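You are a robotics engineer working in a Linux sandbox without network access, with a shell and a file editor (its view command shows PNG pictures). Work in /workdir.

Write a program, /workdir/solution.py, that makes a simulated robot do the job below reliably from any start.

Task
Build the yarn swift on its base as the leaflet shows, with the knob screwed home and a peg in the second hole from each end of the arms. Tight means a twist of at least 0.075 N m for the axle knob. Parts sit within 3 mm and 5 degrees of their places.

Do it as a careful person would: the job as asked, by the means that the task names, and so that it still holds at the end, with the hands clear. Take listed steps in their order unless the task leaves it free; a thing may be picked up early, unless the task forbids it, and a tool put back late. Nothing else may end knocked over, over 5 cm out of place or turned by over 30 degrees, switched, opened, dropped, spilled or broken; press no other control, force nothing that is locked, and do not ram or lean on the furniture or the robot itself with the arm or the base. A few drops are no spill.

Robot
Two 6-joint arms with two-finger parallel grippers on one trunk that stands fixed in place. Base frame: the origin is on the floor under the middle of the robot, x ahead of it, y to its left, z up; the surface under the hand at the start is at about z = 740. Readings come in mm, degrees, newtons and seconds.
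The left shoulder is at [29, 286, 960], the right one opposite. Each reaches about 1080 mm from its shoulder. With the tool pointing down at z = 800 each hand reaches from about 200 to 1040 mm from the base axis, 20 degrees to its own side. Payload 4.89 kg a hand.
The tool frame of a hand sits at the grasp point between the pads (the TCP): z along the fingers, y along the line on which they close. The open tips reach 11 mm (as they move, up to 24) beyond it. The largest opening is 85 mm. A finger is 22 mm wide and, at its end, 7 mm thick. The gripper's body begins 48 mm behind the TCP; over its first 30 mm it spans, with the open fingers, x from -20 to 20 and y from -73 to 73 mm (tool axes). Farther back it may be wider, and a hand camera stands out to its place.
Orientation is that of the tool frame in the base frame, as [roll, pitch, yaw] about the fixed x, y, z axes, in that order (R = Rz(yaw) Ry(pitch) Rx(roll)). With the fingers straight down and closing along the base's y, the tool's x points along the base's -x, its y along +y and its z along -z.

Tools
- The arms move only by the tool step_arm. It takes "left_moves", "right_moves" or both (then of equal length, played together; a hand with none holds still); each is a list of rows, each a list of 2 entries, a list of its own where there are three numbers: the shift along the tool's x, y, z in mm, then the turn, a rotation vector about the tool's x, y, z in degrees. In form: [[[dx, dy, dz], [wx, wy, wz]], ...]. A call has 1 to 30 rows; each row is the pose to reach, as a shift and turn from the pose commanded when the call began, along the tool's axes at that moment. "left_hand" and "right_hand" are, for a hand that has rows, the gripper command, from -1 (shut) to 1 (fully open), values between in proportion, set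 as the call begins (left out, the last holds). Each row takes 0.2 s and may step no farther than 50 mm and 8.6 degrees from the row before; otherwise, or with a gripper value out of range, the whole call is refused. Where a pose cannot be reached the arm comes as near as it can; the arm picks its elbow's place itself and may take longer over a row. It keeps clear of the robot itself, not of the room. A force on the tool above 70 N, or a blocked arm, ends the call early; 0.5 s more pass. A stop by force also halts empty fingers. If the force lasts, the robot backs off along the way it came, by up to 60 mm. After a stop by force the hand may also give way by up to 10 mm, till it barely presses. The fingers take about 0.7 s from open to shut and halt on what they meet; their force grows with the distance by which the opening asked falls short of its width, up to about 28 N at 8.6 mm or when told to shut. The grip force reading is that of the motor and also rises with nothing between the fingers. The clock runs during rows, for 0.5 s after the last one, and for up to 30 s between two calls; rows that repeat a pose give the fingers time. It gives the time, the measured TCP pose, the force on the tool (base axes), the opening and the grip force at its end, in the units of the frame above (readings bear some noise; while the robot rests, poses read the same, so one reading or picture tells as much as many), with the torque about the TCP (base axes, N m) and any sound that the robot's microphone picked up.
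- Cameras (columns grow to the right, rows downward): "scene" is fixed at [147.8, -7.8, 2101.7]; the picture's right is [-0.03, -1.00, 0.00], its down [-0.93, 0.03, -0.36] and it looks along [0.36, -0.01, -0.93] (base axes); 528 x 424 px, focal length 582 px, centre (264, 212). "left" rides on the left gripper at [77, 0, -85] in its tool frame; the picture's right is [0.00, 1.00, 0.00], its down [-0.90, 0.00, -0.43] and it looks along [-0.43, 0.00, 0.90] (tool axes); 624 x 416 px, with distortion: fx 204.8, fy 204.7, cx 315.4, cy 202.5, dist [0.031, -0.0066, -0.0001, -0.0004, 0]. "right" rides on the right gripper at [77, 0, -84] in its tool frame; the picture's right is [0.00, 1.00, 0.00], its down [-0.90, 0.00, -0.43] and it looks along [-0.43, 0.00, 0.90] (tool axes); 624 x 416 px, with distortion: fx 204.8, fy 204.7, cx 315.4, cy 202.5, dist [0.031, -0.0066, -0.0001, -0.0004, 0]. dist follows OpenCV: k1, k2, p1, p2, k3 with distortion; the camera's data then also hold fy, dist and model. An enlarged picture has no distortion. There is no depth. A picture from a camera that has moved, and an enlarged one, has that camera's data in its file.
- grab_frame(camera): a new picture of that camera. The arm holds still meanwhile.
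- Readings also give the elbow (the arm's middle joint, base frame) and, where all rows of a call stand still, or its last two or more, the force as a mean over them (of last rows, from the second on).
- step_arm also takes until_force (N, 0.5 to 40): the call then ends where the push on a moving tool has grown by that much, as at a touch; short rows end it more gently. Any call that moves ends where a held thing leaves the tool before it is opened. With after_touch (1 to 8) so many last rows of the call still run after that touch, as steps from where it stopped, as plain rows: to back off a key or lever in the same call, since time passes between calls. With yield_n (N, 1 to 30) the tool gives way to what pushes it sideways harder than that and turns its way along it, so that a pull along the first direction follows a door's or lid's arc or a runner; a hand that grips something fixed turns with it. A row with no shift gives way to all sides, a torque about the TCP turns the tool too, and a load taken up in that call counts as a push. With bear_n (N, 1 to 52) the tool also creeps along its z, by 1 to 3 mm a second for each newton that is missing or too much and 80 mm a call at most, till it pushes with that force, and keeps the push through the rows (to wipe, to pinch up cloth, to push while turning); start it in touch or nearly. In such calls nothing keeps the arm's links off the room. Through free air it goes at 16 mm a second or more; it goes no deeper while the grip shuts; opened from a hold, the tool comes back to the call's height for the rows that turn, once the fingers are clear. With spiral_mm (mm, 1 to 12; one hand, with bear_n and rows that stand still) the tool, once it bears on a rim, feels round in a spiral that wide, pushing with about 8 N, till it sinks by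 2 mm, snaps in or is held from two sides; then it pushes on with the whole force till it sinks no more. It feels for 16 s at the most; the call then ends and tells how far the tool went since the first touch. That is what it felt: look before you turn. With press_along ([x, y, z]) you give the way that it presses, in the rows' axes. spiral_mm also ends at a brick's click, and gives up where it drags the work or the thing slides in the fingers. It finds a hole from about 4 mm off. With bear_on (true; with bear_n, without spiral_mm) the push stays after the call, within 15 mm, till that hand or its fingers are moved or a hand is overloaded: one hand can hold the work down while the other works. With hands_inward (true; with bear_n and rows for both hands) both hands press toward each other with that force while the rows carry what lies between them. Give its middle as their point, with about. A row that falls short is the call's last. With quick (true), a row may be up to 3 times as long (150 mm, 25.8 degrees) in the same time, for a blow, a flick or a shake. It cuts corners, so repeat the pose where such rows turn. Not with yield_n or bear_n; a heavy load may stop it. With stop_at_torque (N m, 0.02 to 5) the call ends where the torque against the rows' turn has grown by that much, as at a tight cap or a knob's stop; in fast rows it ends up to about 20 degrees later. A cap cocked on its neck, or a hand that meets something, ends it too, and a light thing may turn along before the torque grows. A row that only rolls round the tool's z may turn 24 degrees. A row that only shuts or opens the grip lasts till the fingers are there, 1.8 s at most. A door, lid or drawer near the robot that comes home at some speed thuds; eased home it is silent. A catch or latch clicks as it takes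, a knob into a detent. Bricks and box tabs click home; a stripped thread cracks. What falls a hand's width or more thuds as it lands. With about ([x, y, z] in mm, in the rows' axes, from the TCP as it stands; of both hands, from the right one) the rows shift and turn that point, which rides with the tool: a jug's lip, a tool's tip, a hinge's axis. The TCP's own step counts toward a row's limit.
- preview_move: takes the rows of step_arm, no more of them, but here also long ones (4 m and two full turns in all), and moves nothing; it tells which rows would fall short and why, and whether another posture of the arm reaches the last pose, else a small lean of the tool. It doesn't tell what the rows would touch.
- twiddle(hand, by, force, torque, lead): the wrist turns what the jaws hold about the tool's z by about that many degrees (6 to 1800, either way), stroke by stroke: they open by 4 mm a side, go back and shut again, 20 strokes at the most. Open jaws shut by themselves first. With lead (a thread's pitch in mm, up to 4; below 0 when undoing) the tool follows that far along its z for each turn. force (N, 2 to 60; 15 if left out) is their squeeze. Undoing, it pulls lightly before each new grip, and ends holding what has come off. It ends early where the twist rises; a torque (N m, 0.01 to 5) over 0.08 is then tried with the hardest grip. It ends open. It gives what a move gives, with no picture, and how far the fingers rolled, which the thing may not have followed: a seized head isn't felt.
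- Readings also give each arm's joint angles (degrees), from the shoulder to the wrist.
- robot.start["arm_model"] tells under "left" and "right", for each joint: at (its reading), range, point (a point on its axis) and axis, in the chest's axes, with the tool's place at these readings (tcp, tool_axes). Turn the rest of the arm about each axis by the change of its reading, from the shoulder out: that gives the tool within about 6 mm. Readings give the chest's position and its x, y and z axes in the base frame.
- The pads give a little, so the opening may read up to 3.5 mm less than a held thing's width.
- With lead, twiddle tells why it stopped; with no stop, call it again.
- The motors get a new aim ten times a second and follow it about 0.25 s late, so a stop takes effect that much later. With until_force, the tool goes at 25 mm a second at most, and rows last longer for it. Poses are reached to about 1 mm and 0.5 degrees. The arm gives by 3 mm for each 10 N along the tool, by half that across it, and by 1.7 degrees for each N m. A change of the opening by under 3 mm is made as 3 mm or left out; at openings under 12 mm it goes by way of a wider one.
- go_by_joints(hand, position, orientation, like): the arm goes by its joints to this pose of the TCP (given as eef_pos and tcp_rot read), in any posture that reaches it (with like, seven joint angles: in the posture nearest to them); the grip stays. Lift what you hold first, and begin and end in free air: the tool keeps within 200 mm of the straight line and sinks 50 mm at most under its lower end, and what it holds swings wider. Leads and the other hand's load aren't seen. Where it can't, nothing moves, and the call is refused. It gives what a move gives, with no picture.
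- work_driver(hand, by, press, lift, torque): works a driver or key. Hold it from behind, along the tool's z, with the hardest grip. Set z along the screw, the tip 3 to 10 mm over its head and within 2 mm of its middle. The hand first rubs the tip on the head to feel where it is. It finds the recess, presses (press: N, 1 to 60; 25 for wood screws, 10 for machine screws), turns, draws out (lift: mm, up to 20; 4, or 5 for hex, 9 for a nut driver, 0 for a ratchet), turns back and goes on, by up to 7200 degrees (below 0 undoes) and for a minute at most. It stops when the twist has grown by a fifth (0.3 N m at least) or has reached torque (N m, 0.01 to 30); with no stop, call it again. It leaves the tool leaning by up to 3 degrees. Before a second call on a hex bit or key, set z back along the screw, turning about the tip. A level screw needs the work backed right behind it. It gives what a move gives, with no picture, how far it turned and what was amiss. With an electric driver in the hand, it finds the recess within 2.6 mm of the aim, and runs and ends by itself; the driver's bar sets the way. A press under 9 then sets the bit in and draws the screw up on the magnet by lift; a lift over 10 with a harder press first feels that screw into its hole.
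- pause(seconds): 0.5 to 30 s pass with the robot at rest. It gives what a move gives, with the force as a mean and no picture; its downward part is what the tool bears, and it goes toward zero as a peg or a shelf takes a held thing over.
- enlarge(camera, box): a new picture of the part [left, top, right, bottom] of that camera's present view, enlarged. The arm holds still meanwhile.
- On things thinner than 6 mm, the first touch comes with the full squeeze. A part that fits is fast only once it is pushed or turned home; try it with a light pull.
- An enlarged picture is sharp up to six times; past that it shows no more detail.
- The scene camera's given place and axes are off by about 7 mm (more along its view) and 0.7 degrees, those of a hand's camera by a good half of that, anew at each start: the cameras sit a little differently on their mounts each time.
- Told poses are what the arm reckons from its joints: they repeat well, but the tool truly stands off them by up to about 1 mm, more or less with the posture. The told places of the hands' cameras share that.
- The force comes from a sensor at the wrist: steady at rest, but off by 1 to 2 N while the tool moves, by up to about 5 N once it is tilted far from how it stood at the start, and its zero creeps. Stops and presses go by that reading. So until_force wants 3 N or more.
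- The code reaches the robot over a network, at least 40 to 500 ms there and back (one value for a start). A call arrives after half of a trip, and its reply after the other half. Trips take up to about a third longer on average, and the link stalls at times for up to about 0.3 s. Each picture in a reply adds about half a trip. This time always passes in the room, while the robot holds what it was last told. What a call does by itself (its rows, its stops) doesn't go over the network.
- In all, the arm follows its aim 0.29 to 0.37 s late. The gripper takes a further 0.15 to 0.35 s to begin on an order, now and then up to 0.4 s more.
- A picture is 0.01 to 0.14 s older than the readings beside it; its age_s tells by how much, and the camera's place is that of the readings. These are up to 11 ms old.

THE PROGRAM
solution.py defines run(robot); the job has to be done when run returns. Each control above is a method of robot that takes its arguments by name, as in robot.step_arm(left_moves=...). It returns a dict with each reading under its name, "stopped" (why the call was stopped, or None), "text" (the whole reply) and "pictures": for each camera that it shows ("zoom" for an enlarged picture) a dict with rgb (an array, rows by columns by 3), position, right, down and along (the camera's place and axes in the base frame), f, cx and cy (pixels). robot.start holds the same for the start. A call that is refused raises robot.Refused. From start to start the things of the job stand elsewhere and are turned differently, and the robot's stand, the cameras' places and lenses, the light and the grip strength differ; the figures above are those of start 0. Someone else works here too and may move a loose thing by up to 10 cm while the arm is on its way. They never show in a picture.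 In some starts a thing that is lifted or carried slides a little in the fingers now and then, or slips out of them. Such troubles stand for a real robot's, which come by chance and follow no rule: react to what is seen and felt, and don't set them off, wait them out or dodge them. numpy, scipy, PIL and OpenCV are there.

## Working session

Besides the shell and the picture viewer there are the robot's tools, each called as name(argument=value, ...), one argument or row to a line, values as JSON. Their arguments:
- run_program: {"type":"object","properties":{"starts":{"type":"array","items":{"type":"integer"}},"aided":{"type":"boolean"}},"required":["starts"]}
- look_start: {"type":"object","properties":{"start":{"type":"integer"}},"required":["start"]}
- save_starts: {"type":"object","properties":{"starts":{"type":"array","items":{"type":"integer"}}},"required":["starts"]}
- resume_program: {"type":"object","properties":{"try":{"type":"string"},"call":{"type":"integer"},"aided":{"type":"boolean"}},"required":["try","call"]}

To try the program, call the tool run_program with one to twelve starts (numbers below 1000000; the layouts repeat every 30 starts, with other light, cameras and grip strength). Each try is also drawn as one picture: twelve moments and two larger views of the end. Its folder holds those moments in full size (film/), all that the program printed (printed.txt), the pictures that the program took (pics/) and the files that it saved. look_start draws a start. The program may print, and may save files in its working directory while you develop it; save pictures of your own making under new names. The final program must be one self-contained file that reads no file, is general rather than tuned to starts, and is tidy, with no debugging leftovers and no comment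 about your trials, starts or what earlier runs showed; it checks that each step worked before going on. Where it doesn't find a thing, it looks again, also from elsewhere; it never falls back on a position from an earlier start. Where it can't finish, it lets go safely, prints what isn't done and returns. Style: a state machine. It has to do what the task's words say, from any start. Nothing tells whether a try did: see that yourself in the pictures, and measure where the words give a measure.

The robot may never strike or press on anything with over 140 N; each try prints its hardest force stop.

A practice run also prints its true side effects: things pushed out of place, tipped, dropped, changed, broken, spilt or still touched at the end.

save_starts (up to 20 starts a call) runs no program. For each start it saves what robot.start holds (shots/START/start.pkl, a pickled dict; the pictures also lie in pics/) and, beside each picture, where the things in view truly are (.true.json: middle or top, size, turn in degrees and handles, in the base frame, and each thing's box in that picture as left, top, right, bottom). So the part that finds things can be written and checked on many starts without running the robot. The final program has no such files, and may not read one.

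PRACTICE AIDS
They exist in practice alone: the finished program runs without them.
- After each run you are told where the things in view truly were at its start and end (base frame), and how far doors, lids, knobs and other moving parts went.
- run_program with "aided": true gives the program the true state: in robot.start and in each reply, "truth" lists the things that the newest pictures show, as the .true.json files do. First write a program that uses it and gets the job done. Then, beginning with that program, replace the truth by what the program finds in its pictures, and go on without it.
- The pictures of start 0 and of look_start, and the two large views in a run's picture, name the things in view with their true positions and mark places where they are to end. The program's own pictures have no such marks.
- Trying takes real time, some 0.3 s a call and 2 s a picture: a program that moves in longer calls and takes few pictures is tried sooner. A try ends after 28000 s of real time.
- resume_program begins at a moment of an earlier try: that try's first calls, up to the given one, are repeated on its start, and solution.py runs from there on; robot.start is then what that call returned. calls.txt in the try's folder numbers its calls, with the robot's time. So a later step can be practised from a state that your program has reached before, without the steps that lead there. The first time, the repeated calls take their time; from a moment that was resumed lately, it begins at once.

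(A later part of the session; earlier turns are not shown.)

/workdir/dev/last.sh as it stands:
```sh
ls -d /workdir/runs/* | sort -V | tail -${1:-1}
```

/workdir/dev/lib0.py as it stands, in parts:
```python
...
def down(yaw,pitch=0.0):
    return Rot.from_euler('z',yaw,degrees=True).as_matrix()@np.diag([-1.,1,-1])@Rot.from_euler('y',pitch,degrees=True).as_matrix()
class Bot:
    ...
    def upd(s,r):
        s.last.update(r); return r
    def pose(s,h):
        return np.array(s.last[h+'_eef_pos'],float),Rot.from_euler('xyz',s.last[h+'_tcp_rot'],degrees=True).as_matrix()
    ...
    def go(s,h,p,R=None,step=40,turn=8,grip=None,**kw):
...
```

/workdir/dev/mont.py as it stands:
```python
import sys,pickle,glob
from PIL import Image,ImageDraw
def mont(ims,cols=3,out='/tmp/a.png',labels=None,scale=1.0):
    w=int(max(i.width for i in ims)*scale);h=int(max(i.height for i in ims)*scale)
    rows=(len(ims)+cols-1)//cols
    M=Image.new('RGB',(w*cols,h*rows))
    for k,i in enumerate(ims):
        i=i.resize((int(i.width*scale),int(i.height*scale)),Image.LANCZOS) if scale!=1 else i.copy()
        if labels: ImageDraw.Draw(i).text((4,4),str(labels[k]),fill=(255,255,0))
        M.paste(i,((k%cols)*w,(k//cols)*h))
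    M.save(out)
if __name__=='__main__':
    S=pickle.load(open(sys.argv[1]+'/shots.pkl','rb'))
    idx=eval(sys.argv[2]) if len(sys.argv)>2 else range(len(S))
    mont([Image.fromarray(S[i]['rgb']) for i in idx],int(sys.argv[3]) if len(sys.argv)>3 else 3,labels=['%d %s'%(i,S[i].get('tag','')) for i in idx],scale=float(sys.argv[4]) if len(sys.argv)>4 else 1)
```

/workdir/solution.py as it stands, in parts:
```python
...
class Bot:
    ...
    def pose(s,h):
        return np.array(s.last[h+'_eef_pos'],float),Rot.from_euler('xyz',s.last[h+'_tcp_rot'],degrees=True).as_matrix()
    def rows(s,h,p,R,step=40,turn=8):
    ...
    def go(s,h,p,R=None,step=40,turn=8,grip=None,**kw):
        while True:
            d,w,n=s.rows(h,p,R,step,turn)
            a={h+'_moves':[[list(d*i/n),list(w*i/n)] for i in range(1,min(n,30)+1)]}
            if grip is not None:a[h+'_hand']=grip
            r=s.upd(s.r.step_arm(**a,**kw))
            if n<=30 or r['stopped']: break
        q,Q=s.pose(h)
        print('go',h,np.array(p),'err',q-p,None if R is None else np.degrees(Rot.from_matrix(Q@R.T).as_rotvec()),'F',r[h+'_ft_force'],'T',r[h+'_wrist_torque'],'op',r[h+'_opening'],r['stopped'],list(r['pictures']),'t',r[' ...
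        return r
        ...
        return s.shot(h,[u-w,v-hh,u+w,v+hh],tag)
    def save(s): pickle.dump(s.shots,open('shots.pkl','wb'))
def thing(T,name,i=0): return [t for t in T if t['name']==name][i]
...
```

```bash
cd /workdir; R=$(dev/last.sh); cat $R/printed.txt; python3 dev/mont.py $R "range(len(S))" 4 0.8
```

```text
go left [540  20 775] err [-0.1 -0.8  0.3] [ 0.1 -0.  -0. ] F [0.0, 0.3, 0.3] T [-0.05, 0.0, 0.01] op 85.2 None [] t 2.4
go left [540  20 745] err [-0.1 -0.3  5.7] None F [-0.3, -0.1, 0.9] T [0.01, -0.04, 0.01] op 85.2 stopped in row 20 (left hand): the force on the tool changed by as much as was asked; the commanded pose now lies on the row's line, as far along as the tool got [] t 7.3
still left [539.9, 19.7, 750.7] [-180.0, 0.0, 180.0] F [-0.4, 0.0, 0.3] T [0.01, -0.05, 0.01] op 85.2 0.0 None t 8.9
go left [540  20 775] err [ 0.1  0.9 -0.3] [-0.  0. -0.] F [-0.4, -0.2, -0.2] T [0.02, -0.06, -0.02] op 60.5 None [] t 10.8
go left [540  20 745] err [ 0.  -0.2 13.8] None F [-0.3, -0.1, 0.5] T [0.0, -0.05, -0.01] op 60.5 stopped in row 14 (left hand): the force on the tool changed by as much as was asked; the commanded pose now lies on the row's line, as far along as the tool got [] t 14.4
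still left [540.0, 19.8, 758.8] [-180.0, 0.0, 180.0] F [-0.3, -0.1, 0.4] T [-0.01, -0.04, 0.0] op 60.5 0.1 None t 16.0
go left [540  20 775] err [ 0.  -0.2 -0.4] [-0.  0. -0.] F [-0.4, 0.2, -0.5] T [-0.03, -0.06, -0.01] op 45.3 None [] t 17.8
go left [540  20 745] err [-0.3 -0.3 16.5] None F [-0.2, 0.0, 1.0] T [-0.01, -0.01, 0.01] op 45.3 stopped in row 11 (left hand): the force on the tool changed by as much as was asked; the commanded pose now lies on the row's line, as far along as the tool got [] t 20.9
still left [539.7, 19.7, 761.5] [-180.0, 0.0, 180.0] F [-0.4, -0.1, 0.4] T [0.01, -0.06, 0.02] op 45.3 0.0 None t 22.5
go left [540  20 775] err [ 0.5  0.9 -0.3] [-0.  0. -0.] F [-0.4, 0.1, -0.3] T [-0.03, -0.06, 0.0] op 32.5 None [] t 24.3
go left [540  20 745] err [-0.1 -0.1 18.3] None F [-0.3, 0.3, 0.3] T [-0.03, -0.07, 0.02] op 32.5 stopped in row 11 (left hand): the force on the tool changed by as much as was asked; the commanded pose now lies on the row's line, as far along as the tool got [] t 27.2
still left [539.9, 19.9, 763.3] [-180.0, 0.0, 180.0] F [-0.3, 0.0, -0.1] T [0.01, -0.05, 0.02] op 32.5 0.1 None t 28.8
go left [540  20 775] err [ 0.   0.5 -0.6] [-0.  0. -0.] F [-0.1, 0.0, -0.1] T [0.0, -0.02, -0.01] op 14.3 None [] t 30.6
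go left [540  20 745] err [ 0.4  0.6 19.1] None F [-0.5, 0.2, 0.7] T [-0.04, -0.06, 0.02] op 14.3 stopped in row 10 (left hand): the force on the tool changed by as much as was asked; the commanded pose now lies on the row's line, as far along as the tool got [] t 33.5
still left [540.4, 20.6, 764.1] [-180.0, 0.0, 180.0] F [-0.3, 0.2, 0.4] T [-0.04, -0.04, 0.02] op 14.3 0.0 None t 35.1
go left [540  20 775] err [ 0.2 -0.4 -0.6] [-0.  0. -0.] F [-0.5, 0.1, -0.4] T [-0.01, -0.07, -0.02] op 0.0 None [] t 37.0
go left [540  20 745] err [ 0.1 -0.5 18.8] None F [-0.3, -0.1, 0.6] T [0.03, -0.05, 0.01] op 0.0 stopped in row 10 (left hand): the force on the tool changed by as much as was asked; the commanded pose now lies on the row's line, as far along as the tool got [] t 39.8
still left [540.1, 19.5, 763.8] [-180.0, 0.0, 180.0] F [-0.4, 0.0, 0.4] T [0.0, -0.05, 0.01] op 0.0 20.1 None t 41.3
go left [540  20 800] err [-0.2  0.8 -0.1] [-0.  0. -0.] F [-0.2, -0.1, -0.4] T [0.04, -0.03, -0.01] op 0.0 None [] t 42.5
go left [600  50 800] err [ 0.2 -0.5 -0.3] [ 0.   0.2 -0. ] F [-1.0, -0.1, 0.3] T [0.01, -0.15, 0.01] op 0.0 None [] t 43.9
go left [600  50 775] err [0.1 0.4 0.5] [ 0.   0.1 -0. ] F [-0.7, 0.3, 0.1] T [-0.04, -0.11, 0.02] op 0.0 None [] t 45.2
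go left [625  50 775] err [-0.3 -0.3  0.5] None F [-1.3, 0.1, 0.7] T [-0.03, -0.08, -0.01] op 0.0 None [] t 49.6
{'name': 'swift base', 'centre': [656.0, -50.0, 786.0], 'size': [260.0, 45.0, 92.0], 'yaw': -92.0, 'tilt': 0, 'foot_top_z': [740.0, 832.0]}
go left [590  50 775] err [-0.1  0.4 -0.8] [-0.  -0.5  0. ] F [-0.2, 0.1, 0.4] T [0.0, -0.03, 0.0] op 0.0 None [] t 51.3
go left [590  50 900] err [ 0.9 -0.4  0. ] [-0.2  0.2  0. ] F [-0.7, 0.1, -0.3] T [-0.02, -0.09, 0.0] op 85.2 None [] t 53.1
go left [560 -20 930] err [0.  0.1 0.2] [-0.    0.07  0.23] F [0.6, -0.2, 1.0] T [0.1, 0.05, -0.03] op 85.2 None [] t 56.7
go right [ 522 -423  860] err [-0.1  0.4 -0.1] [-0.1 -0.   0.1] F [-0.2, -0.5, -0.2] T [0.07, -0.03, 0.02] op 50.5 None [] t 58.6
go right [ 522 -423  780] err [-0.4  0.2  0.4] [-0.1  0.1  0.1] F [-0.3, -0.4, -0.2] T [0.06, -0.04, 0.03] op 50.5 None [] t 60.0
still right [521.7, -422.7, 780.4] [179.7, 0.0, -179.9] F [-0.2, -0.2, 0.5] T [0.08, 0.01, 0.02] op 31.9 27.5 None t 62.2
go right [ 522 -423  940] err [ 0.3  0.  -0.1] [-0.4  0.1 -0.4] F [-0.5, 0.3, -0.9] T [-0.03, -0.08, 0.0] op 31.9 None [] t 64.0
go right [ 560 -180 1000] err [-0.6  0.   1.2] [0.1 0.  0. ] F [0.1, -0.7, -1.0] T [0.1, 0.0, 0.0] op 31.9 None [] t 67.3
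go right [ 560 -180 1040] err [-0.8 -0.2 -0.4] [ 0.1 -0.  -0.1] F [-0.2, 0.0, -0.8] T [0.01, -0.01, 0.0] op 31.9 None [] t 71.0
go right [ 522 -423  940] err [ 2.2 -0.6 -0.3] [-0.2 -0.1  0.3] F [-0.1, 0.2, -0.6] T [-0.02, 0.0, 0.01] op 31.9 None [] t 74.9
go right [ 522.  -423.   780.5] err [-0.2  1.7  0.3] [-0.1 -0.2 -0.1] F [-0.2, -0.3, -0.4] T [0.03, -0.04, 0.02] op 31.9 None [] t 76.6
still right [521.7, -421.6, 780.5] [179.6, 0.2, 179.9] F [0.0, -0.4, 0.2] T [0.04, 0.0, 0.02] op 49.9 0.0 None t 78.2
go right [ 522 -423  940] err [0.1 0.1 0.5] [-0.1 -0.2 -0.1] F [-0.5, -0.3, -0.3] T [0.04, -0.06, 0.0] op 49.9 None [] t 80.0
go right [ 732 -300  920] err [ 0.4  1.5 -1.9] [-0.1  0.4  0.4] F [0.1, -0.4, 0.1] T [0.07, 0.0, 0.01] op 35.3 None [] t 83.5
go right [ 732 -300  850] err [-0.1 -0.8  0.2] [-0.1  0.1 -0.2] F [0.4, 0.0, 0.6] T [0.01, 0.05, 0.03] op 35.3 None [] t 84.8
still right [731.7, -300.8, 850.4] [-180.0, -0.1, -90.2] F [0.4, 0.0, 0.7] T [0.01, 0.04, 0.02] op 13.9 27.8 None t 86.4
go right [ 732 -300  855] err [-0.1 -0.3 -0.3] None F [0.0, -0.5, -0.6] T [-0.02, 0.0, -0.01] op 13.9 None [] t 88.4
go right [ 732 -300  960] err [-0.6 -0.1  0.5] None F [0.1, -0.1, -0.4] T [0.01, 0.01, 0.0] op 13.9 None [] t 89.9
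go right [ 560 -180 1080] err [0.3 0.2 0.1] [-0.1  0.  -0.2] F [0.3, -0.3, -0.6] T [0.04, 0.06, 0.01] op 13.9 None [] t 92.3
go right [ 732 -300  960] err [ 0.8  0.9 -1.3] [ 0.5 -0.2  0.4] F [-0.2, 0.0, 0.2] T [-0.01, -0.02, 0.01] op 13.9 None [] t 96.6
go right [ 732 -300  845] err [-0.1 -0.2  5. ] [-0.  -0.1 -0.2] F [0.5, -0.3, 1.1] T [0.05, 0.03, 0.01] op 13.9 stopped in row 29 (right hand): the force on the tool changed by as much as was asked; the commanded pose now lies on the row's line, as far along as the tool got [] t 103.9
still right [731.9, -300.2, 850.0] [-179.9, 0.0, -90.2] F [0.3, -0.3, 0.3] T [0.04, 0.06, 0.02] op 35.6 0.1 None t 105.5
go right [ 732 -300  960] err [ 0.   0.5 -0.3] [-0.5  0.2 -0.2] F [-0.2, -0.2, -0.7] T [0.03, -0.03, 0.01] op 35.6 None [] t 107.0
```

View /tmp/a.png

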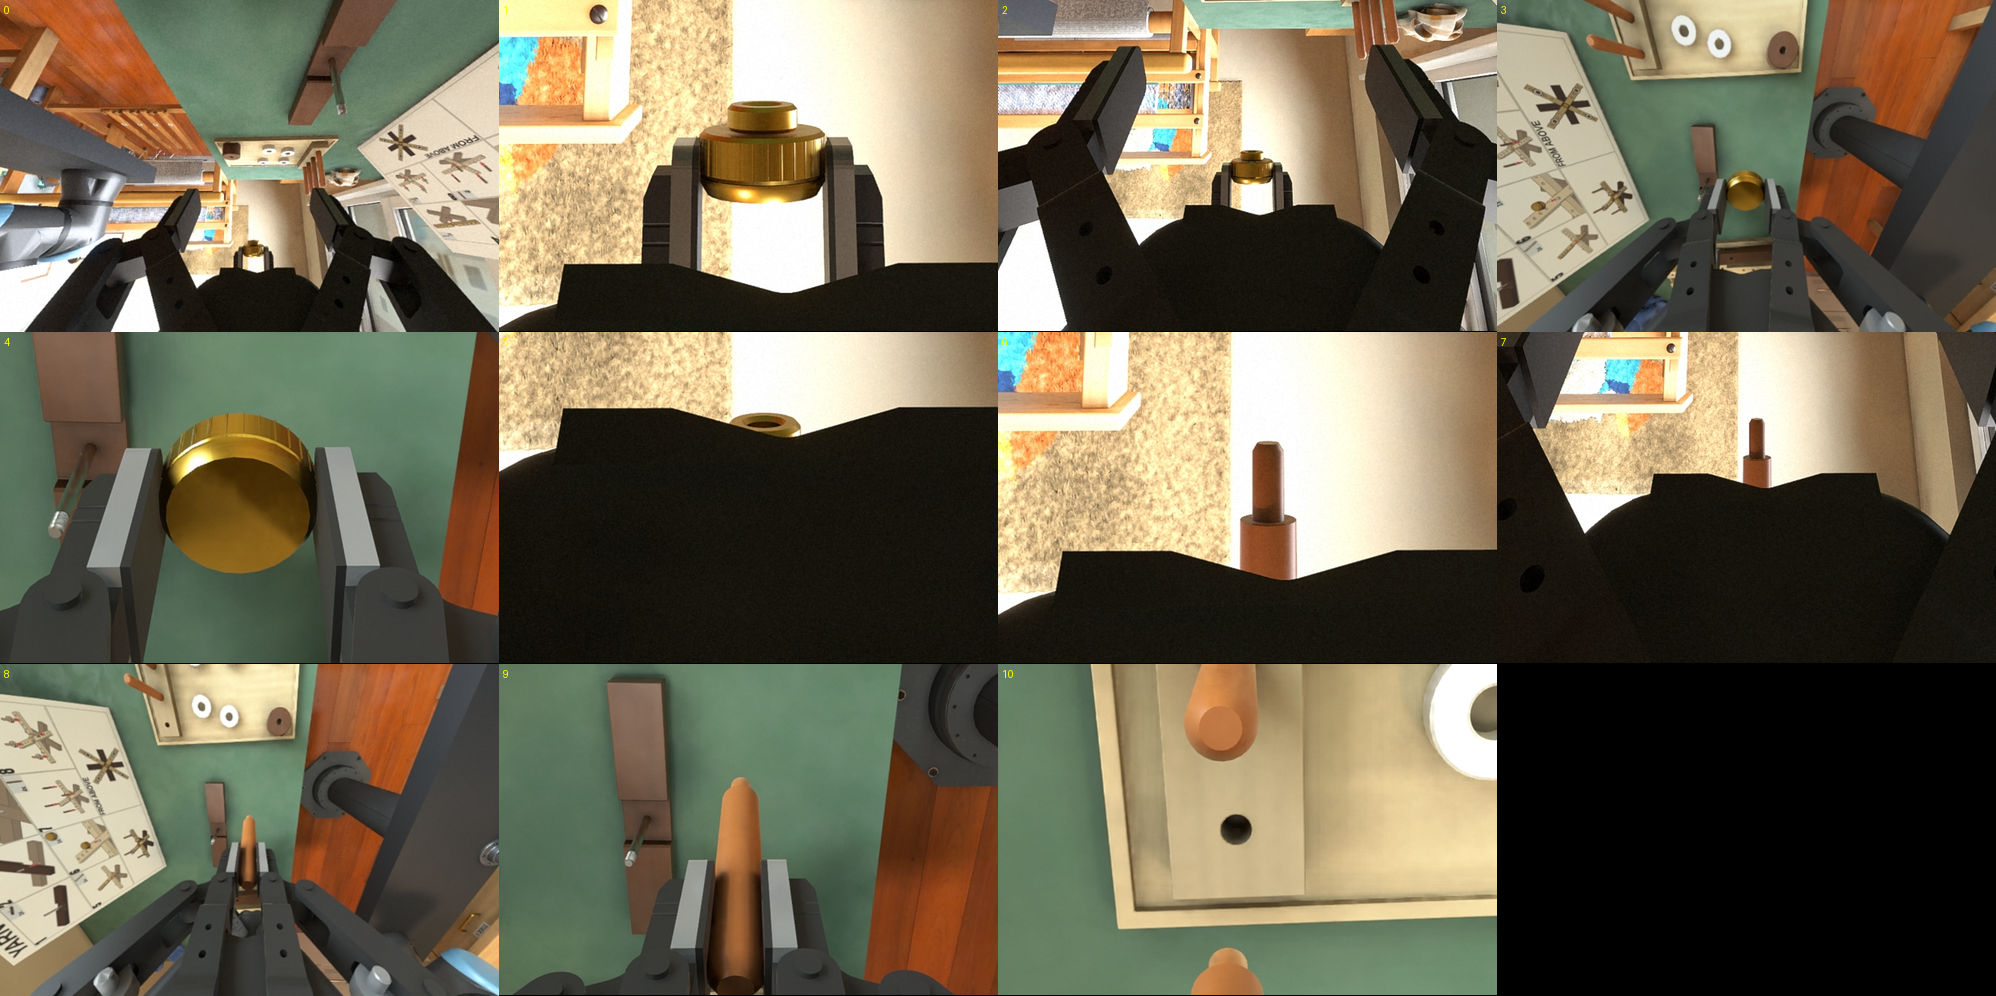

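```bash
cd /workdir; cat >> dev/lib0.py <<'E'
def G(w): return w/42.5-1
def ext(w): return np.sqrt(57.15**2-(w/2-5.5)**2)-33
def fine(b,h,p,R,n=4,tol=0.25):
    for i in range(n):
        q,Q=b.pose(h)
        if np.linalg.norm(q-p)<tol and np.degrees(Rot.from_matrix(Q@R.T).magnitude())<0.2: break
        b.go(h,p,R)
E
cat > dev/e3.py <<'E'
def run(robot):
    b=Bot(robot)
    rng=np.random.default_rng(0)
    h='left'
    cp,cR=b.pose(h)
    def cmd(p,R,n=None,hold=0):
        nonlocal cp,cR
        d=cR.T@(p-cp);w=np.degrees(Rot.from_matrix(cR.T@R).as_rotvec())
        n=n or int(max(1,np.ceil(np.linalg.norm(d)/40),np.ceil(np.linalg.norm(w)/8)))
        b.upd(robot.step_arm(left_moves=[[list(d*min(i,n)/n),list(w*min(i,n)/n)] for i in range(1,n+1+hold)]))
        cp,cR=p,R
    def err(p,R):
        q,Q=b.pose(h); return np.r_[q-p,np.degrees(Rot.from_matrix(Q@R.T).as_rotvec())]
    for k in range(5):
        p=np.array([650,100,900.])+rng.uniform(-60,60,3);R=down(rng.uniform(-40,40))
        cmd(p,R);print('move',err(p,R))
        b.upd(robot.pause(seconds=1));print(' pause',err(p,R))
        for i in range(3):
            e=err(p,R);cmd(cp-e[:3],Rot.from_rotvec(-e[3:],degrees=True).as_matrix()@cR);print(' corr',err(p,R),cp-p)
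        for i in range(3):
            p=p-[0,0,3];cmd(cp-[0,0,3],cR,3);print(' down',err(p,R))
E
cat dev/lib0.py dev/e3.py > solution.py
```

```text
(no output)
```

run_program(
  starts=[0],
)

```text
start 0: the program ran to its end; ended at 61 s after 40 calls; force stops 0; side effects: none; picture: runs/005_start0/film.png
truly, at the start (base frame, mm): cross foot middle [612.0, 218.0, 760.0], turned 5.0 degrees; swift hub middle [502.0, -303.0, 765.0], turned -44.0 degrees; swift arm middle [647.0, 288.0, 758.0], turned 5.0 degrees; swift arm middle [641.0, 351.0, 758.0], turned 5.0 degrees; skein peg middle [732.0, -300.0, 807.0], turned -88.0 degrees; yarn rest middle [604.0, -315.0, 755.0], turned 96.0 degrees; skein peg middle [734.0, -346.0, 807.0], turned -88.0 degrees; yarn rest middle [594.0, -415.0, 755.0], turned -88.0 degrees; skein peg middle [736.0, -392.0, 807.0], turned -88.0 degrees; yarn rest middle [659.0, -332.0, 755.0], turned -88.0 degrees; skein peg middle [738.0, -438.0, 807.0], turned -88.0 degrees; yarn rest middle [662.0, -412.0, 755.0], turned -88.0 degrees; axle knob middle [522.0, -423.0, 758.0], turned -88.0 degrees; fittings board middle [620.0, -374.0, 754.0], turned -88.0 degrees; arm board middle [647.0, 283.0, 746.0], turned -85.0 degrees; swift base middle [652.0, -50.0, 786.0], turned -90.0 degrees
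truly, at the end (base frame, mm): cross foot middle [612.0, 218.0, 760.0], turned 5.0 degrees; swift hub middle [502.0, -303.0, 765.0], turned -44.0 degrees; swift arm middle [647.0, 288.0, 758.0], turned 5.0 degrees; swift arm middle [641.0, 351.0, 758.0], turned 5.0 degrees; skein peg middle [732.0, -300.0, 807.0], turned -88.0 degrees; yarn rest middle [604.0, -315.0, 755.0], turned 96.0 degrees; skein peg middle [734.0, -346.0, 807.0], turned -88.0 degrees; yarn rest middle [594.0, -415.0, 755.0], turned -88.0 degrees; skein peg middle [736.0, -392.0, 807.0], turned -88.0 degrees; yarn rest middle [659.0, -332.0, 755.0], turned -88.0 degrees; skein peg middle [738.0, -438.0, 807.0], turned -88.0 degrees; yarn rest middle [662.0, -412.0, 755.0], turned -88.0 degrees; axle knob middle [522.0, -423.0, 758.0], turned -88.0 degrees; swift base middle [652.0, -50.0, 786.0], turned -90.0 degrees; arm board middle [647.0, 283.0, 746.0], turned -85.0 degrees; fittings board middle [620.0, -374.0, 754.0], turned -88.0 degrees
move [ 0.06 -0.57  0.18  0.06  0.08 -0.12]
 pause [-0.04 -0.37  0.08  0.   -0.    0.08]
 corr [-0.04 -0.37  0.08  0.   -0.    0.08] [ 0.04  0.37 -0.08]
 corr [-0.04 -0.37  0.08  0.   -0.    0.08] [ 0.07  0.75 -0.17]
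 corr [ 0.06  0.93 -0.02  0.   -0.    0.08] [ 0.11  1.12 -0.25]
 down [ 0.06  0.73  0.18  0.   -0.    0.08]
 down [ 0.16  0.93  0.08  0.   -0.    0.08]
 down [ 0.06  0.63 -0.32  0.06  0.08  0.08]
move [-0.09  0.07 -0.1  -0.22 -0.28  0.24]
 pause [-0.19 -0.23  0.   -0.13 -0.25  0.14]
 corr [-0.09 -0.23 -0.1  -0.09  0.28  0.14] [ 0.19  0.23 -0.  ]
 corr [-0.09 -0.33 -0.1   0.35  0.22 -0.36] [0.28 0.46 0.09]
 corr [ 0.11  0.57  0.1  -0.13 -0.25  0.14] [0.38 0.79 0.19]
 down [ 0.21  0.57 -0.4  -0.16 -0.16  0.14]
 down [ 0.11  0.67  0.   -0.16 -0.16  0.14]
 down [ 0.21  0.37 -0.1  -0.16 -0.16  0.14]
move [ 0.27 -0.31 -0.3  -0.08  0.06 -0.02]
 pause [ 0.17 -0.21 -0.3  -0.08  0.06  0.08]
 corr [ 0.17 -0.31 -0.3  -0.08  0.06  0.08] [-0.17  0.21  0.3 ]
 corr [ 0.27 -0.31  0.7  -0.08  0.06 -0.02] [-0.33  0.52  0.6 ]
 corr [-1.03  0.49 -0.3  -0.08  0.06  0.08] [-0.6   0.83 -0.09]
 down [-0.73  0.79 -0.3  -0.08  0.06 -0.02]
 down [-0.73  0.89 -0.1  -0.08  0.06 -0.02]
 down [-0.63  0.89 -0.3  -0.    0.    0.08]
move [ 0.31 -1.13  0.24  0.13  0.05  0.05]
 pause [ 0.21 -0.23  0.24  0.14 -0.18  0.15]
 corr [-0.29 -0.33 -0.36 -0.23  0.22 -0.25] [-0.21  0.23 -0.24]
 corr [0.61 0.57 0.44 0.18 0.14 0.25] [0.08 0.56 0.12]
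 corr [-0.99 -0.53  0.04  0.09 -0.27 -0.35] [-0.53 -0.01 -0.32]
 down [-0.79 -0.53  0.04  0.05 -0.36 -0.35]
 down [-0.79 -0.53  0.24  0.05 -0.36 -0.35]
 down [-0.79 -0.73 -0.06  0.05 -0.36 -0.35]
move [ 0.22  0.12 -0.27 -0.08  0.21  0.09]
 pause [-0.08 -0.58 -0.07  0.02  0.2   0.09]
 corr [ 0.12  0.52  0.03 -0.03 -0.3   0.09] [0.08 0.58 0.07]
 corr [-0.08 -0.48  0.03  0.02  0.2   0.09] [-0.04  0.05  0.03]
 corr [-0.28  0.42 -0.07 -0.02 -0.2  -0.41] [ 0.04  0.53 -0.  ]
 down [-0.38  0.12  0.73 -0.01 -0.1  -0.31]
 down [-0.18  0.22  0.53 -0.01 -0.1  -0.31]
 down [-0.18  0.22  0.33 -0.01 -0.1  -0.31]
```

```bash
cd /workdir; cat > dev/lib0.py <<'E'
import numpy as np, pickle, time
from scipy.spatial.transform import Rotation as Rot
np.set_printoptions(precision=2,suppress=True,linewidth=200)
def down(yaw,pitch=0.0):
    return Rot.from_euler('z',yaw,degrees=True).as_matrix()@np.diag([-1.,1,-1])@Rot.from_euler('y',pitch,degrees=True).as_matrix()
def G(w): return w/42.5-1
def ext(w): return np.sqrt(57.15**2-(w/2-5.5)**2)-33
def U(a): return np.array([np.cos(np.radians(a)),np.sin(np.radians(a)),0])
Z=np.array([0,0,1.])
class Bot:
    def __init__(s,robot):
        s.r=robot; s.last=dict(robot.start); s.shots=[]; s.cmd={h:s.pose(h) for h in('left','right')}; s.quiet=False
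    def upd(s,r):
        s.last.update(r); return r
    def sync(s,h): s.cmd[h]=s.pose(h)
    def pose(s,h):
        return np.array(s.last[h+'_eef_pos'],float),Rot.from_euler('xyz',s.last[h+'_tcp_rot'],degrees=True).as_matrix()
    def rep(s,h,w,r):
        print(w,r[h+'_eef_pos'],r[h+'_tcp_rot'],'F',r[h+'_ft_force'],'T',r[h+'_wrist_torque'],'op',r[h+'_opening'],(r['stopped'] or '')[:200],[l for l in r['text'].split('\n') if not l.startswith(('left','right','chest','clock','stopped'))])
    def go(s,h,p,R=None,step=40,turn=8,grip=None,say=False,**kw):
        p=np.array(p,float)
        while True:
            p0,R0=s.cmd[h]
            if R is None:R=R0
            d=R0.T@(p-p0); w=np.degrees(Rot.from_matrix(R0.T@R).as_rotvec())
            n=int(max(1,np.ceil(np.linalg.norm(d)/step),np.ceil(np.linalg.norm(w)/turn)));m=min(n,30)
            a={h+'_moves':[[list(d*i/n),list(w*i/n)] for i in range(1,m+1)]}
            if grip is not None:a[h+'_hand']=grip
            r=s.upd(s.r.step_arm(**a,**kw))
            s.cmd[h]=(p0+R0@d*m/n,R0@Rot.from_rotvec(w*m/n,degrees=True).as_matrix())
            if r['stopped'] or 'bear_n' in kw: s.sync(h)
            if n<=30 or r['stopped']: break
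        q,Q=s.pose(h)
        if kw or say or r['stopped'] or np.linalg.norm(q-p)>2: s.rep(h,'go %s'%p,r)
        return r
    def still(s,h,n=1,grip=None,say=True,**kw):
        a={h+'_moves':[[[0,0,0],[0,0,0]]]*n}
        if grip is not None:a[h+'_hand']=grip
        r=s.upd(s.r.step_arm(**a,**kw))
        if kw: s.sync(h)
        if say:s.rep(h,'still',r)
        return r
    def shot(s,h,box=None,tag=''):
        r=s.upd(s.r.grab_frame(camera=h) if box is None else s.r.enlarge(camera=h,box=[int(b) for b in box]))
        pic=dict(r['pictures'][h if box is None else 'zoom'])
        if h!='scene': pic['pose']=s.pose(h); pic['opening']=s.last[h+'_opening']
        pic['hand']=h;pic['tag']=tag;pic['truth']=r.get('truth');pic['box']=box
        s.shots.append(pic); return pic
    def truth(s): return s.r.grab_frame(camera='scene')['truth']
    def proj(s,h,P):
        p,R=s.pose(h); q=R.T@(np.array(P)-p)-[77,0,-84.5]
        a=np.radians(25.5); c=np.array([q[1],q@[-np.cos(a),0,-np.sin(a)],q@[-np.sin(a),0,np.cos(a)]])
        return 204.8*c[:2]/c[2]+[315.4,202.5],c[2]
    def zoom(s,h,P,k,tag=''):
        (u,v),z=s.proj(h,P); w,hh=312/k,208/k
        u=np.clip(u,w,624-w);v=np.clip(v,hh,416-hh)
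        return s.shot(h,[u-w,v-hh,u+w,v+hh],tag)
    def save(s): pickle.dump(s.shots,open('shots.pkl','wb'))
def thing(T,name,i=0): return [t for t in T if t['name']==name][i]
E
cat > dev/e4.py <<'E'
def run(robot):
    b=Bot(robot);T=robot.start['truth']
    ax=np.array(thing(T,'swift base')['centre'],float)*[1,1,0]
    def bar(t,w,hgt,yaw,seat):
        h='left'
        c=np.array(t['centre'],float);top=t['foot_top_z'][1];dz=ext(w)-16
        g=c*[1,1,0]-40*U(t['yaw'])
        b.go(h,g+Z*880,down(t['yaw']),grip=G(w+20))
        b.go(h,g+Z*(top+dz),step=20)
        b.still(h,1,-1)
        b.go(h,g+Z*(842+hgt+dz),step=20,say=True)
        b.shot(h,tag='held')
        g=ax-40*U(yaw)
        b.go(h,g+Z*(838+hgt+dz),down(yaw),step=25,say=True)
        b.shot(h,tag='above')
        b.go(h,g+Z*(seat+dz-3),step=3,until_force=6)
        b.shot(h,tag='in')
        b.still(h,1,G(w+12))
        b.go(h,g+Z*900,step=20)
        b.shot(h,tag='after')
        b.go(h,[600,300,950],down(0))
        print([ (t['name'],t['centre'],t['yaw'],t['tilt']) for t in b.shot('left')['truth'] if abs(t['centre'][1]-ax[1])<160]);b.shots.pop()
    bar(thing(T,'cross foot'),45,24,0,764)
    h='right'
    c=np.array(thing(T,'swift hub')['centre'],float)*[1,1,0]
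    b.go(h,c+Z*880,down(0),grip=G(70));b.go(h,c+Z*783,step=20);b.still(h,1,-1)
    b.go(h,c+Z*880);b.go(h,ax+Z*875,step=25,say=True);b.shot(h,tag='hub')
    b.go(h,ax+Z*795,step=3,until_force=6);b.still(h,1,G(65));b.go(h,ax+Z*900);b.shot(h)
    b.go(h,[550,-380,950])
    arms=[t for t in T if t['name']=='swift arm'];arms.sort(key=lambda t:t['tilt'])
    bar(arms[0],32,20,-45,819)
    bar(arms[1],32,20,45,819)
    c=np.array(thing(T,'axle knob')['centre'],float)*[1,1,0]
    b.go(h,c+Z*880,down(0),grip=G(55));b.go(h,c+Z*778,step=20);b.still(h,1,-1)
    b.go(h,c+Z*880);b.go(h,ax+Z*868,step=25,say=True);b.shot(h,tag='knob')
    b.go(h,ax+Z*850,step=1,until_force=5)
    b.shot(h,tag='knob on')
    for i in range(4):
        r=b.upd(robot.twiddle(hand=h,by=1080,force=15,torque=0.15,lead=1.25));b.rep(h,'tw',r)
        print([ (t['name'],t['centre'],t['yaw'],t['tilt']) for t in b.shot(h)['truth'] if abs(t['centre'][1]-ax[1])<160])
    b.sync(h)
    b.go(h,ax+Z*950);b.shot(h)
    b.save()
E
cat dev/lib0.py dev/e4.py > solution.py
```

```text
(no output)
```

run_program(
  starts=[0],
  aided=true,
)

```text
start 0: the program ran to its end; ended at 308 s after 72 calls; force stops 0; side effects: none; picture: runs/006_start0/film.png
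truly, at the start (base frame, mm): cross foot middle [612.0, 218.0, 760.0], turned 5.0 degrees; swift hub middle [502.0, -303.0, 765.0], turned -44.0 degrees; swift arm middle [647.0, 288.0, 758.0], turned 5.0 degrees; swift arm middle [641.0, 351.0, 758.0], turned 5.0 degrees; skein peg middle [732.0, -300.0, 807.0], turned -88.0 degrees; yarn rest middle [604.0, -315.0, 755.0], turned 96.0 degrees; skein peg middle [734.0, -346.0, 807.0], turned -88.0 degrees; yarn rest middle [594.0, -415.0, 755.0], turned -88.0 degrees; skein peg middle [736.0, -392.0, 807.0], turned -88.0 degrees; yarn rest middle [659.0, -332.0, 755.0], turned -88.0 degrees; skein peg middle [738.0, -438.0, 807.0], turned -88.0 degrees; yarn rest middle [662.0, -412.0, 755.0], turned -88.0 degrees; axle knob middle [522.0, -423.0, 758.0], turned -88.0 degrees; fittings board middle [620.0, -374.0, 754.0], turned -88.0 degrees; arm board middle [647.0, 283.0, 746.0], turned -85.0 degrees; swift base middle [652.0, -50.0, 786.0], turned -90.0 degrees
truly, at the end (base frame, mm): cross foot middle [636.0, 222.0, 760.0], turned 0.0 degrees; swift hub middle [651.0, -51.0, 779.0], turned -117.0 degrees; swift arm middle [651.0, -51.0, 807.0], turned -53.0 degrees; swift arm middle [651.0, -51.0, 807.0], turned 36.0 degrees; skein peg middle [732.0, -300.0, 807.0], turned -88.0 degrees; yarn rest middle [604.0, -315.0, 755.0], turned 96.0 degrees; skein peg middle [734.0, -346.0, 807.0], turned -88.0 degrees; yarn rest middle [594.0, -415.0, 755.0], turned -88.0 degrees; skein peg middle [736.0, -392.0, 807.0], turned -88.0 degrees; yarn rest middle [659.0, -332.0, 755.0], turned -88.0 degrees; skein peg middle [738.0, -438.0, 807.0], turned -88.0 degrees; yarn rest middle [662.0, -412.0, 755.0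], turned -88.0 degrees; axle knob middle [651.0, -50.0, 830.0], turned -98.0 degrees; swift base middle [651.0, -50.0, 786.0], turned -102.0 degrees; arm board middle [647.0, 282.0, 746.0], turned -85.0 degrees; swift leaflet middle [943.0, -118.0, 873.0], turned -87.0 degrees
, 0.1] T [0.04, 0.01, 0.02] op 55.5  []
still [520.3, -423.0, 776.3] [-179.8, 0.0, -179.9] F [-0.1, -0.6, 0.1] T [0.08, 0.03, 0.02] op 31.9  []
go [ 522. -423.  880.] [520.5, -423.2, 878.4] [-179.8, 0.0, -179.9] F [-0.3, -0.2, -0.8] T [0.03, -0.03, 0.01] op 31.9  []
go [652. -50. 868.] [650.9, -49.9, 866.1] [-179.8, 0.0, -179.9] F [-0.1, -0.5, -0.8] T [0.08, -0.01, 0.02] op 31.9  []
go [652. -50. 850.] [651.0, -50.0, 856.1] [-180.0, 0.0, -179.9] F [-0.2, -0.3, 1.0] T [0.11, -0.01, 0.02] op 31.9 stopped in row 15 (right hand): the force on the tool changed by as much as was asked; the commanded pose now lies on the row's line, as far along as the tool got []
tw [652.1, -50.0, 854.4] [178.8, -0.3, 49.8] F [0.5, -0.6, -0.5] T [0.09, 0.07, 0.02] op 48.0  ['fingers rolled: 1030.0', 'strokes: 7']
[('swift hub', [653.0, -50.0, 780.0], -105.0, 0), ('swift arm', [653.0, -50.0, 807.0], -45.0, 0), ('swift arm', [653.0, -50.0, 807.0], 45.0, 180), ('axle knob', [652.0, -50.0, 834.0], -32.0, 0), ('swift base', [652.0, -50.0, 786.0], -90.0, 0), ('swift leaflet', [943.0, -118.0, 873.0], -87.0, 0)]
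tw [650.1, -49.6, 852.2] [179.3, -0.4, 49.1] F [0.1, -0.1, -0.2] T [0.02, 0.02, 0.01] op 47.7  ['fingers rolled: 900.0', 'strokes: 6']
[('swift hub', [653.0, -50.0, 780.0], -106.0, 1), ('swift arm', [653.0, -50.0, 807.0], -44.0, 1), ('swift arm', [652.0, -50.0, 807.0], 45.0, 179), ('axle knob', [652.0, -50.0, 831.0], 153.0, 0), ('swift base', [652.0, -50.0, 786.0], -90.0, 0), ('swift leaflet', [943.0, -118.0, 873.0], -87.0, 0)]
tw [651.1, -49.9, 852.2] [-178.7, 0.5, -159.2] F [0.0, -0.2, -0.1] T [0.05, 0.01, 0.02] op 47.1 the twist at the wrist rose to the torque asked for ['fingers rolled: 245.0', 'strokes: 4']
[('swift hub', [651.0, -51.0, 779.0], -117.0, 1), ('swift arm', [651.0, -51.0, 807.0], -53.0, 1), ('swift arm', [651.0, -51.0, 807.0], 36.0, 179), ('axle knob', [651.0, -50.0, 830.0], -99.0, 0), ('swift base', [651.0, -50.0, 786.0], -102.0, 0), ('swift leaflet', [943.0, -118.0, 873.0], -87.0, 0)]
tw [651.1, -50.0, 852.4] [-179.1, 0.5, -166.5] F [0.4, 0.0, -0.1] T [0.01, 0.08, 0.01] op 48.0 the twist at the wrist rose to the torque asked for ['fingers rolled: 0.0', 'strokes: 2']
[('swift hub', [651.0, -51.0, 779.0], -117.0, 1), ('swift arm', [651.0, -51.0, 807.0], -53.0, 1), ('swift arm', [651.0, -51.0, 807.0], 36.0, 179), ('axle knob', [651.0, -50.0, 830.0], -98.0, 0), ('swift base', [651.0, -50.0, 786.0], -102.0, 0), ('swift leaflet', [943.0, -118.0, 873.0], -87.0, 0)]
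```

```bash
cd /workdir; R=$(dev/last.sh); head -c 6000 $R/printed.txt; python3 dev/mont.py $R "range(len(S))" 4 0.7
```

```text
go [572.15 214.51 777.56] [572.4, 216.1, 785.0] [178.5, 0.1, -174.7] F [-5.8, 5.4, 21.5] T [0.81, 0.12, 0.25] op 68.8  []
still [574.7, 216.9, 792.4] [178.0, 0.1, -175.4] F [-3.5, 8.1, 36.9] T [0.95, 0.38, -0.34] op 35.6  []
go [572.15 214.51 871.56] [571.7, 213.8, 828.0] [-179.8, 0.2, -174.8] F [0.0, 0.1, -0.5] T [-0.02, -0.01, 0.0] op 0.0 stopped in row 3 (left hand): the held thing left the tool; the commanded pose is now the measured one []
go [612.   -50.   867.56] [611.8, -50.0, 868.1] [179.7, -0.2, -179.9] F [-0.5, -0.1, 0.0] T [0.01, -0.07, 0.0] op 0.0  []
go [612.   -50.   766.56] [611.7, -50.0, 766.9] [179.9, -0.1, -179.9] F [-0.2, 0.0, -0.1] T [0.01, -0.04, 0.01] op 0.0  []
still [611.7, -50.0, 767.0] [179.9, -0.1, -179.9] F [-0.5, -0.4, -0.2] T [0.05, -0.06, 0.01] op 57.4  []
[('swift base', [652.0, -50.0, 786.0], -90.0, 0)]
still [502.2, -302.7, 783.3] [-179.8, 0.0, -179.9] F [-0.3, -0.2, 0.5] T [0.04, -0.04, 0.02] op 46.5  []
go [652. -50. 875.] [651.8, -49.5, 874.8] [-179.8, 0.1, -179.9] F [0.2, -0.3, -0.8] T [0.04, 0.01, 0.01] op 46.5  []
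go [652. -50. 795.] [652.4, -50.0, 854.6] [-179.8, 0.0, -179.9] F [-0.3, -0.1, 1.1] T [0.02, 0.02, 0.02] op 46.5 stopped in row 10 (right hand): the force on the tool changed by as much as was asked; the commanded pose now lies on the row's line, as far along as the tool got []
still [652.4, -50.0, 854.7] [-179.8, 0.0, -179.9] F [0.0, -0.3, 0.4] T [0.04, 0.0, 0.02] op 65.7  []
go [ 550. -380.  950.] [548.2, -379.9, 948.5] [180.0, 0.1, -179.9] F [0.4, 0.4, -0.7] T [-0.06, 0.07, 0.02] op 65.7  []
still [606.0, 284.6, 775.1] [179.9, 0.0, -175.0] F [-0.5, 0.3, 0.2] T [-0.02, -0.31, 0.02] op 31.9  []
go [607.15 284.51 869.18] [606.5, 284.7, 868.3] [179.9, -0.2, -174.9] F [-0.5, 0.2, -1.7] T [-0.03, -0.02, -0.01] op 31.9  []
go [623.72 -21.72 865.18] [623.6, -21.6, 863.6] [-179.8, -0.2, 135.1] F [-0.5, 0.4, -1.4] T [-0.01, -0.03, 0.0] op 31.9  []
go [623.72 -21.72 823.18] [623.7, -21.5, 824.1] [-179.9, 0.1, 135.1] F [-0.9, 1.4, 2.6] T [-0.07, -0.11, 0.01] op 31.9  []
still [623.6, -21.5, 824.0] [-179.9, 0.2, 135.1] F [-0.4, 0.4, 0.5] T [-0.05, -0.05, 0.01] op 44.3  []
[('swift hub', [652.0, -50.0, 780.0], -105.0, 0), ('swift arm', [652.0, -50.0, 807.0], -45.0, 0), ('swift base', [652.0, -50.0, 786.0], -90.0, 0)]
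still [600.4, 347.8, 775.4] [-180.0, -0.3, -175.1] F [-0.2, 0.2, 0.4] T [-0.04, 0.05, -0.01] op 31.9  []
go [601.15 347.51 869.18] [600.5, 347.5, 869.2] [179.9, -0.5, -175.1] F [-0.5, 0.1, -1.5] T [-0.03, -0.02, -0.01] op 31.9  []
go [623.72 -78.28 865.18] [623.7, -78.5, 864.1] [179.7, 0.0, -135.0] F [-0.5, 0.5, -1.4] T [-0.12, -0.02, -0.01] op 31.9  []
go [623.72 -78.28 823.18] [623.3, -78.1, 824.4] [179.7, 0.1, -134.9] F [-1.4, -0.1, 1.0] T [-0.04, 0.0, 0.03] op 31.9 stopped in row 14 (left hand): the force on the tool changed by as much as was asked; the commanded pose now lies on the row's line, as far along as the tool got []
still [623.4, -78.1, 824.5] [179.7, 0.0, -134.9] F [-0.6, 0.2, 0.4] T [-0.02, -0.08, 0.01] op 44.3  []
[('swift hub', [652.0, -50.0, 780.0], -105.0, 0), ('swift arm', [653.0, -49.0, 807.0], -45.0, 0), ('swift arm', [653.0, -49.0, 807.0], 45.0, 180), ('swift base', [652.0, -50.0, 786.0], -90.0, 0)]
go [ 522. -423.  880.] [520.9, -422.9, 878.2] [-179.9, 0.0, -179.9] F [0.0, 0.0, 0.3] T [0.0, 0.01, 0.02] op 55.5  []
go [ 522. -423.  778.] [520.4, -423.0, 776.2] [-179.8, 0.0, -179.9] F [0.0, -0.3, 0.1] T [0.04, 0.01, 0.02] op 55.5  []
still [520.3, -423.0, 776.3] [-179.8, 0.0, -179.9] F [-0.1, -0.6, 0.1] T [0.08, 0.03, 0.02] op 31.9  []
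go [ 522. -423.  880.] [520.5, -423.2, 878.4] [-179.8, 0.0, -179.9] F [-0.3, -0.2, -0.8] T [0.03, -0.03, 0.01] op 31.9  []
go [652. -50. 868.] [650.9, -49.9, 866.1] [-179.8, 0.0, -179.9] F [-0.1, -0.5, -0.8] T [0.08, -0.01, 0.02] op 31.9  []
go [652. -50. 850.] [651.0, -50.0, 856.1] [-180.0, 0.0, -179.9] F [-0.2, -0.3, 1.0] T [0.11, -0.01, 0.02] op 31.9 stopped in row 15 (right hand): the force on the tool changed by as much as was asked; the commanded pose now lies on the row's line, as far along as the tool got []
tw [652.1, -50.0, 854.4] [178.8, -0.3, 49.8] F [0.5, -0.6, -0.5] T [0.09, 0.07, 0.02] op 48.0  ['fingers rolled: 1030.0', 'strokes: 7']
[('swift hub', [653.0, -50.0, 780.0], -105.0, 0), ('swift arm', [653.0, -50.0, 807.0], -45.0, 0), ('swift arm', [653.0, -50.0, 807.0], 45.0, 180), ('axle knob', [652.0, -50.0, 834.0], -32.0, 0), ('swift base', [652.0, -50.0, 786.0], -90.0, 0), ('swift leaflet', [943.0, -118.0, 873.0], -87.0, 0)]
tw [650.1, -49.6, 852.2] [179.3, -0.4, 49.1] F [0.1, -0.1, -0.2] T [0.02, 0.02, 0.01] op 47.7  ['fingers rolled: 900.0', 'strokes: 6']
[('swift hub', [653.0, -50.0, 780.0], -106.0, 1), ('swift arm', [653.0, -50.0, 807.0], -44.0, 1), ('swift arm', [652.0, -50.0, 807.0], 45.0, 179), ('axle knob', [652.0, -50.0, 831.0], 153.0, 0), ('swift base', [652.0, -50.0, 786.0], -90.0, 0), ('swift leaflet', [943.0, -118.0, 873.0], -87.0, 0)]
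tw [651.1, -49.9, 852.2] [-178.7, 0.5, -159.2] F [0.0, -0.2, -0.1] T [0.05, 0.01, 0.02] op 47.1 the twist at the wrist rose to the torque asked for ['fingers rolled: 245.0', 'strokes: 4']
[('swift hub', [651.0, -51.0, 779.0], -117.0, 1), ('swift arm', [651.0, -51.0, 807.0], -53.0, 1), ('swift arm', [651.0, -51.0, 807.0], 36.0, 179), ('axle knob', [651.0, -50.0, 830.0], -99.0, 0), ('swift base', [651.0, -50.0, 786.0], -102.0, 0), ('swift leaflet', [943.0, -118.0, 873.0], -87.0, 0)]
tw [651.1, -50.0, 852.4] [-179.1, 0.5, -166.5] F [0.4, 0.0, -0.1] T [0.01, 0.08, 0.01] op 48.0 the twist at the wrist rose to the torque asked for ['fingers rolled: 0.0', 'strokes: 2']
[('swift hub', [651.0, -51.0, 779.0], -117.0, 1), ('swift arm', [651.0, -51.0, 807.0], -53.0, 1), ('swift arm', [651.0, -51.0, 807.0], 36.0, 179), ('axle knob', [651.0, -50.0, 830.0], -98.0, 0), ('swift base', [651.0, -50.0, 786.0], -102.0, 0), ('swift leaflet', [943.0, -118.0, 873.0], -87.0, 0)]
```

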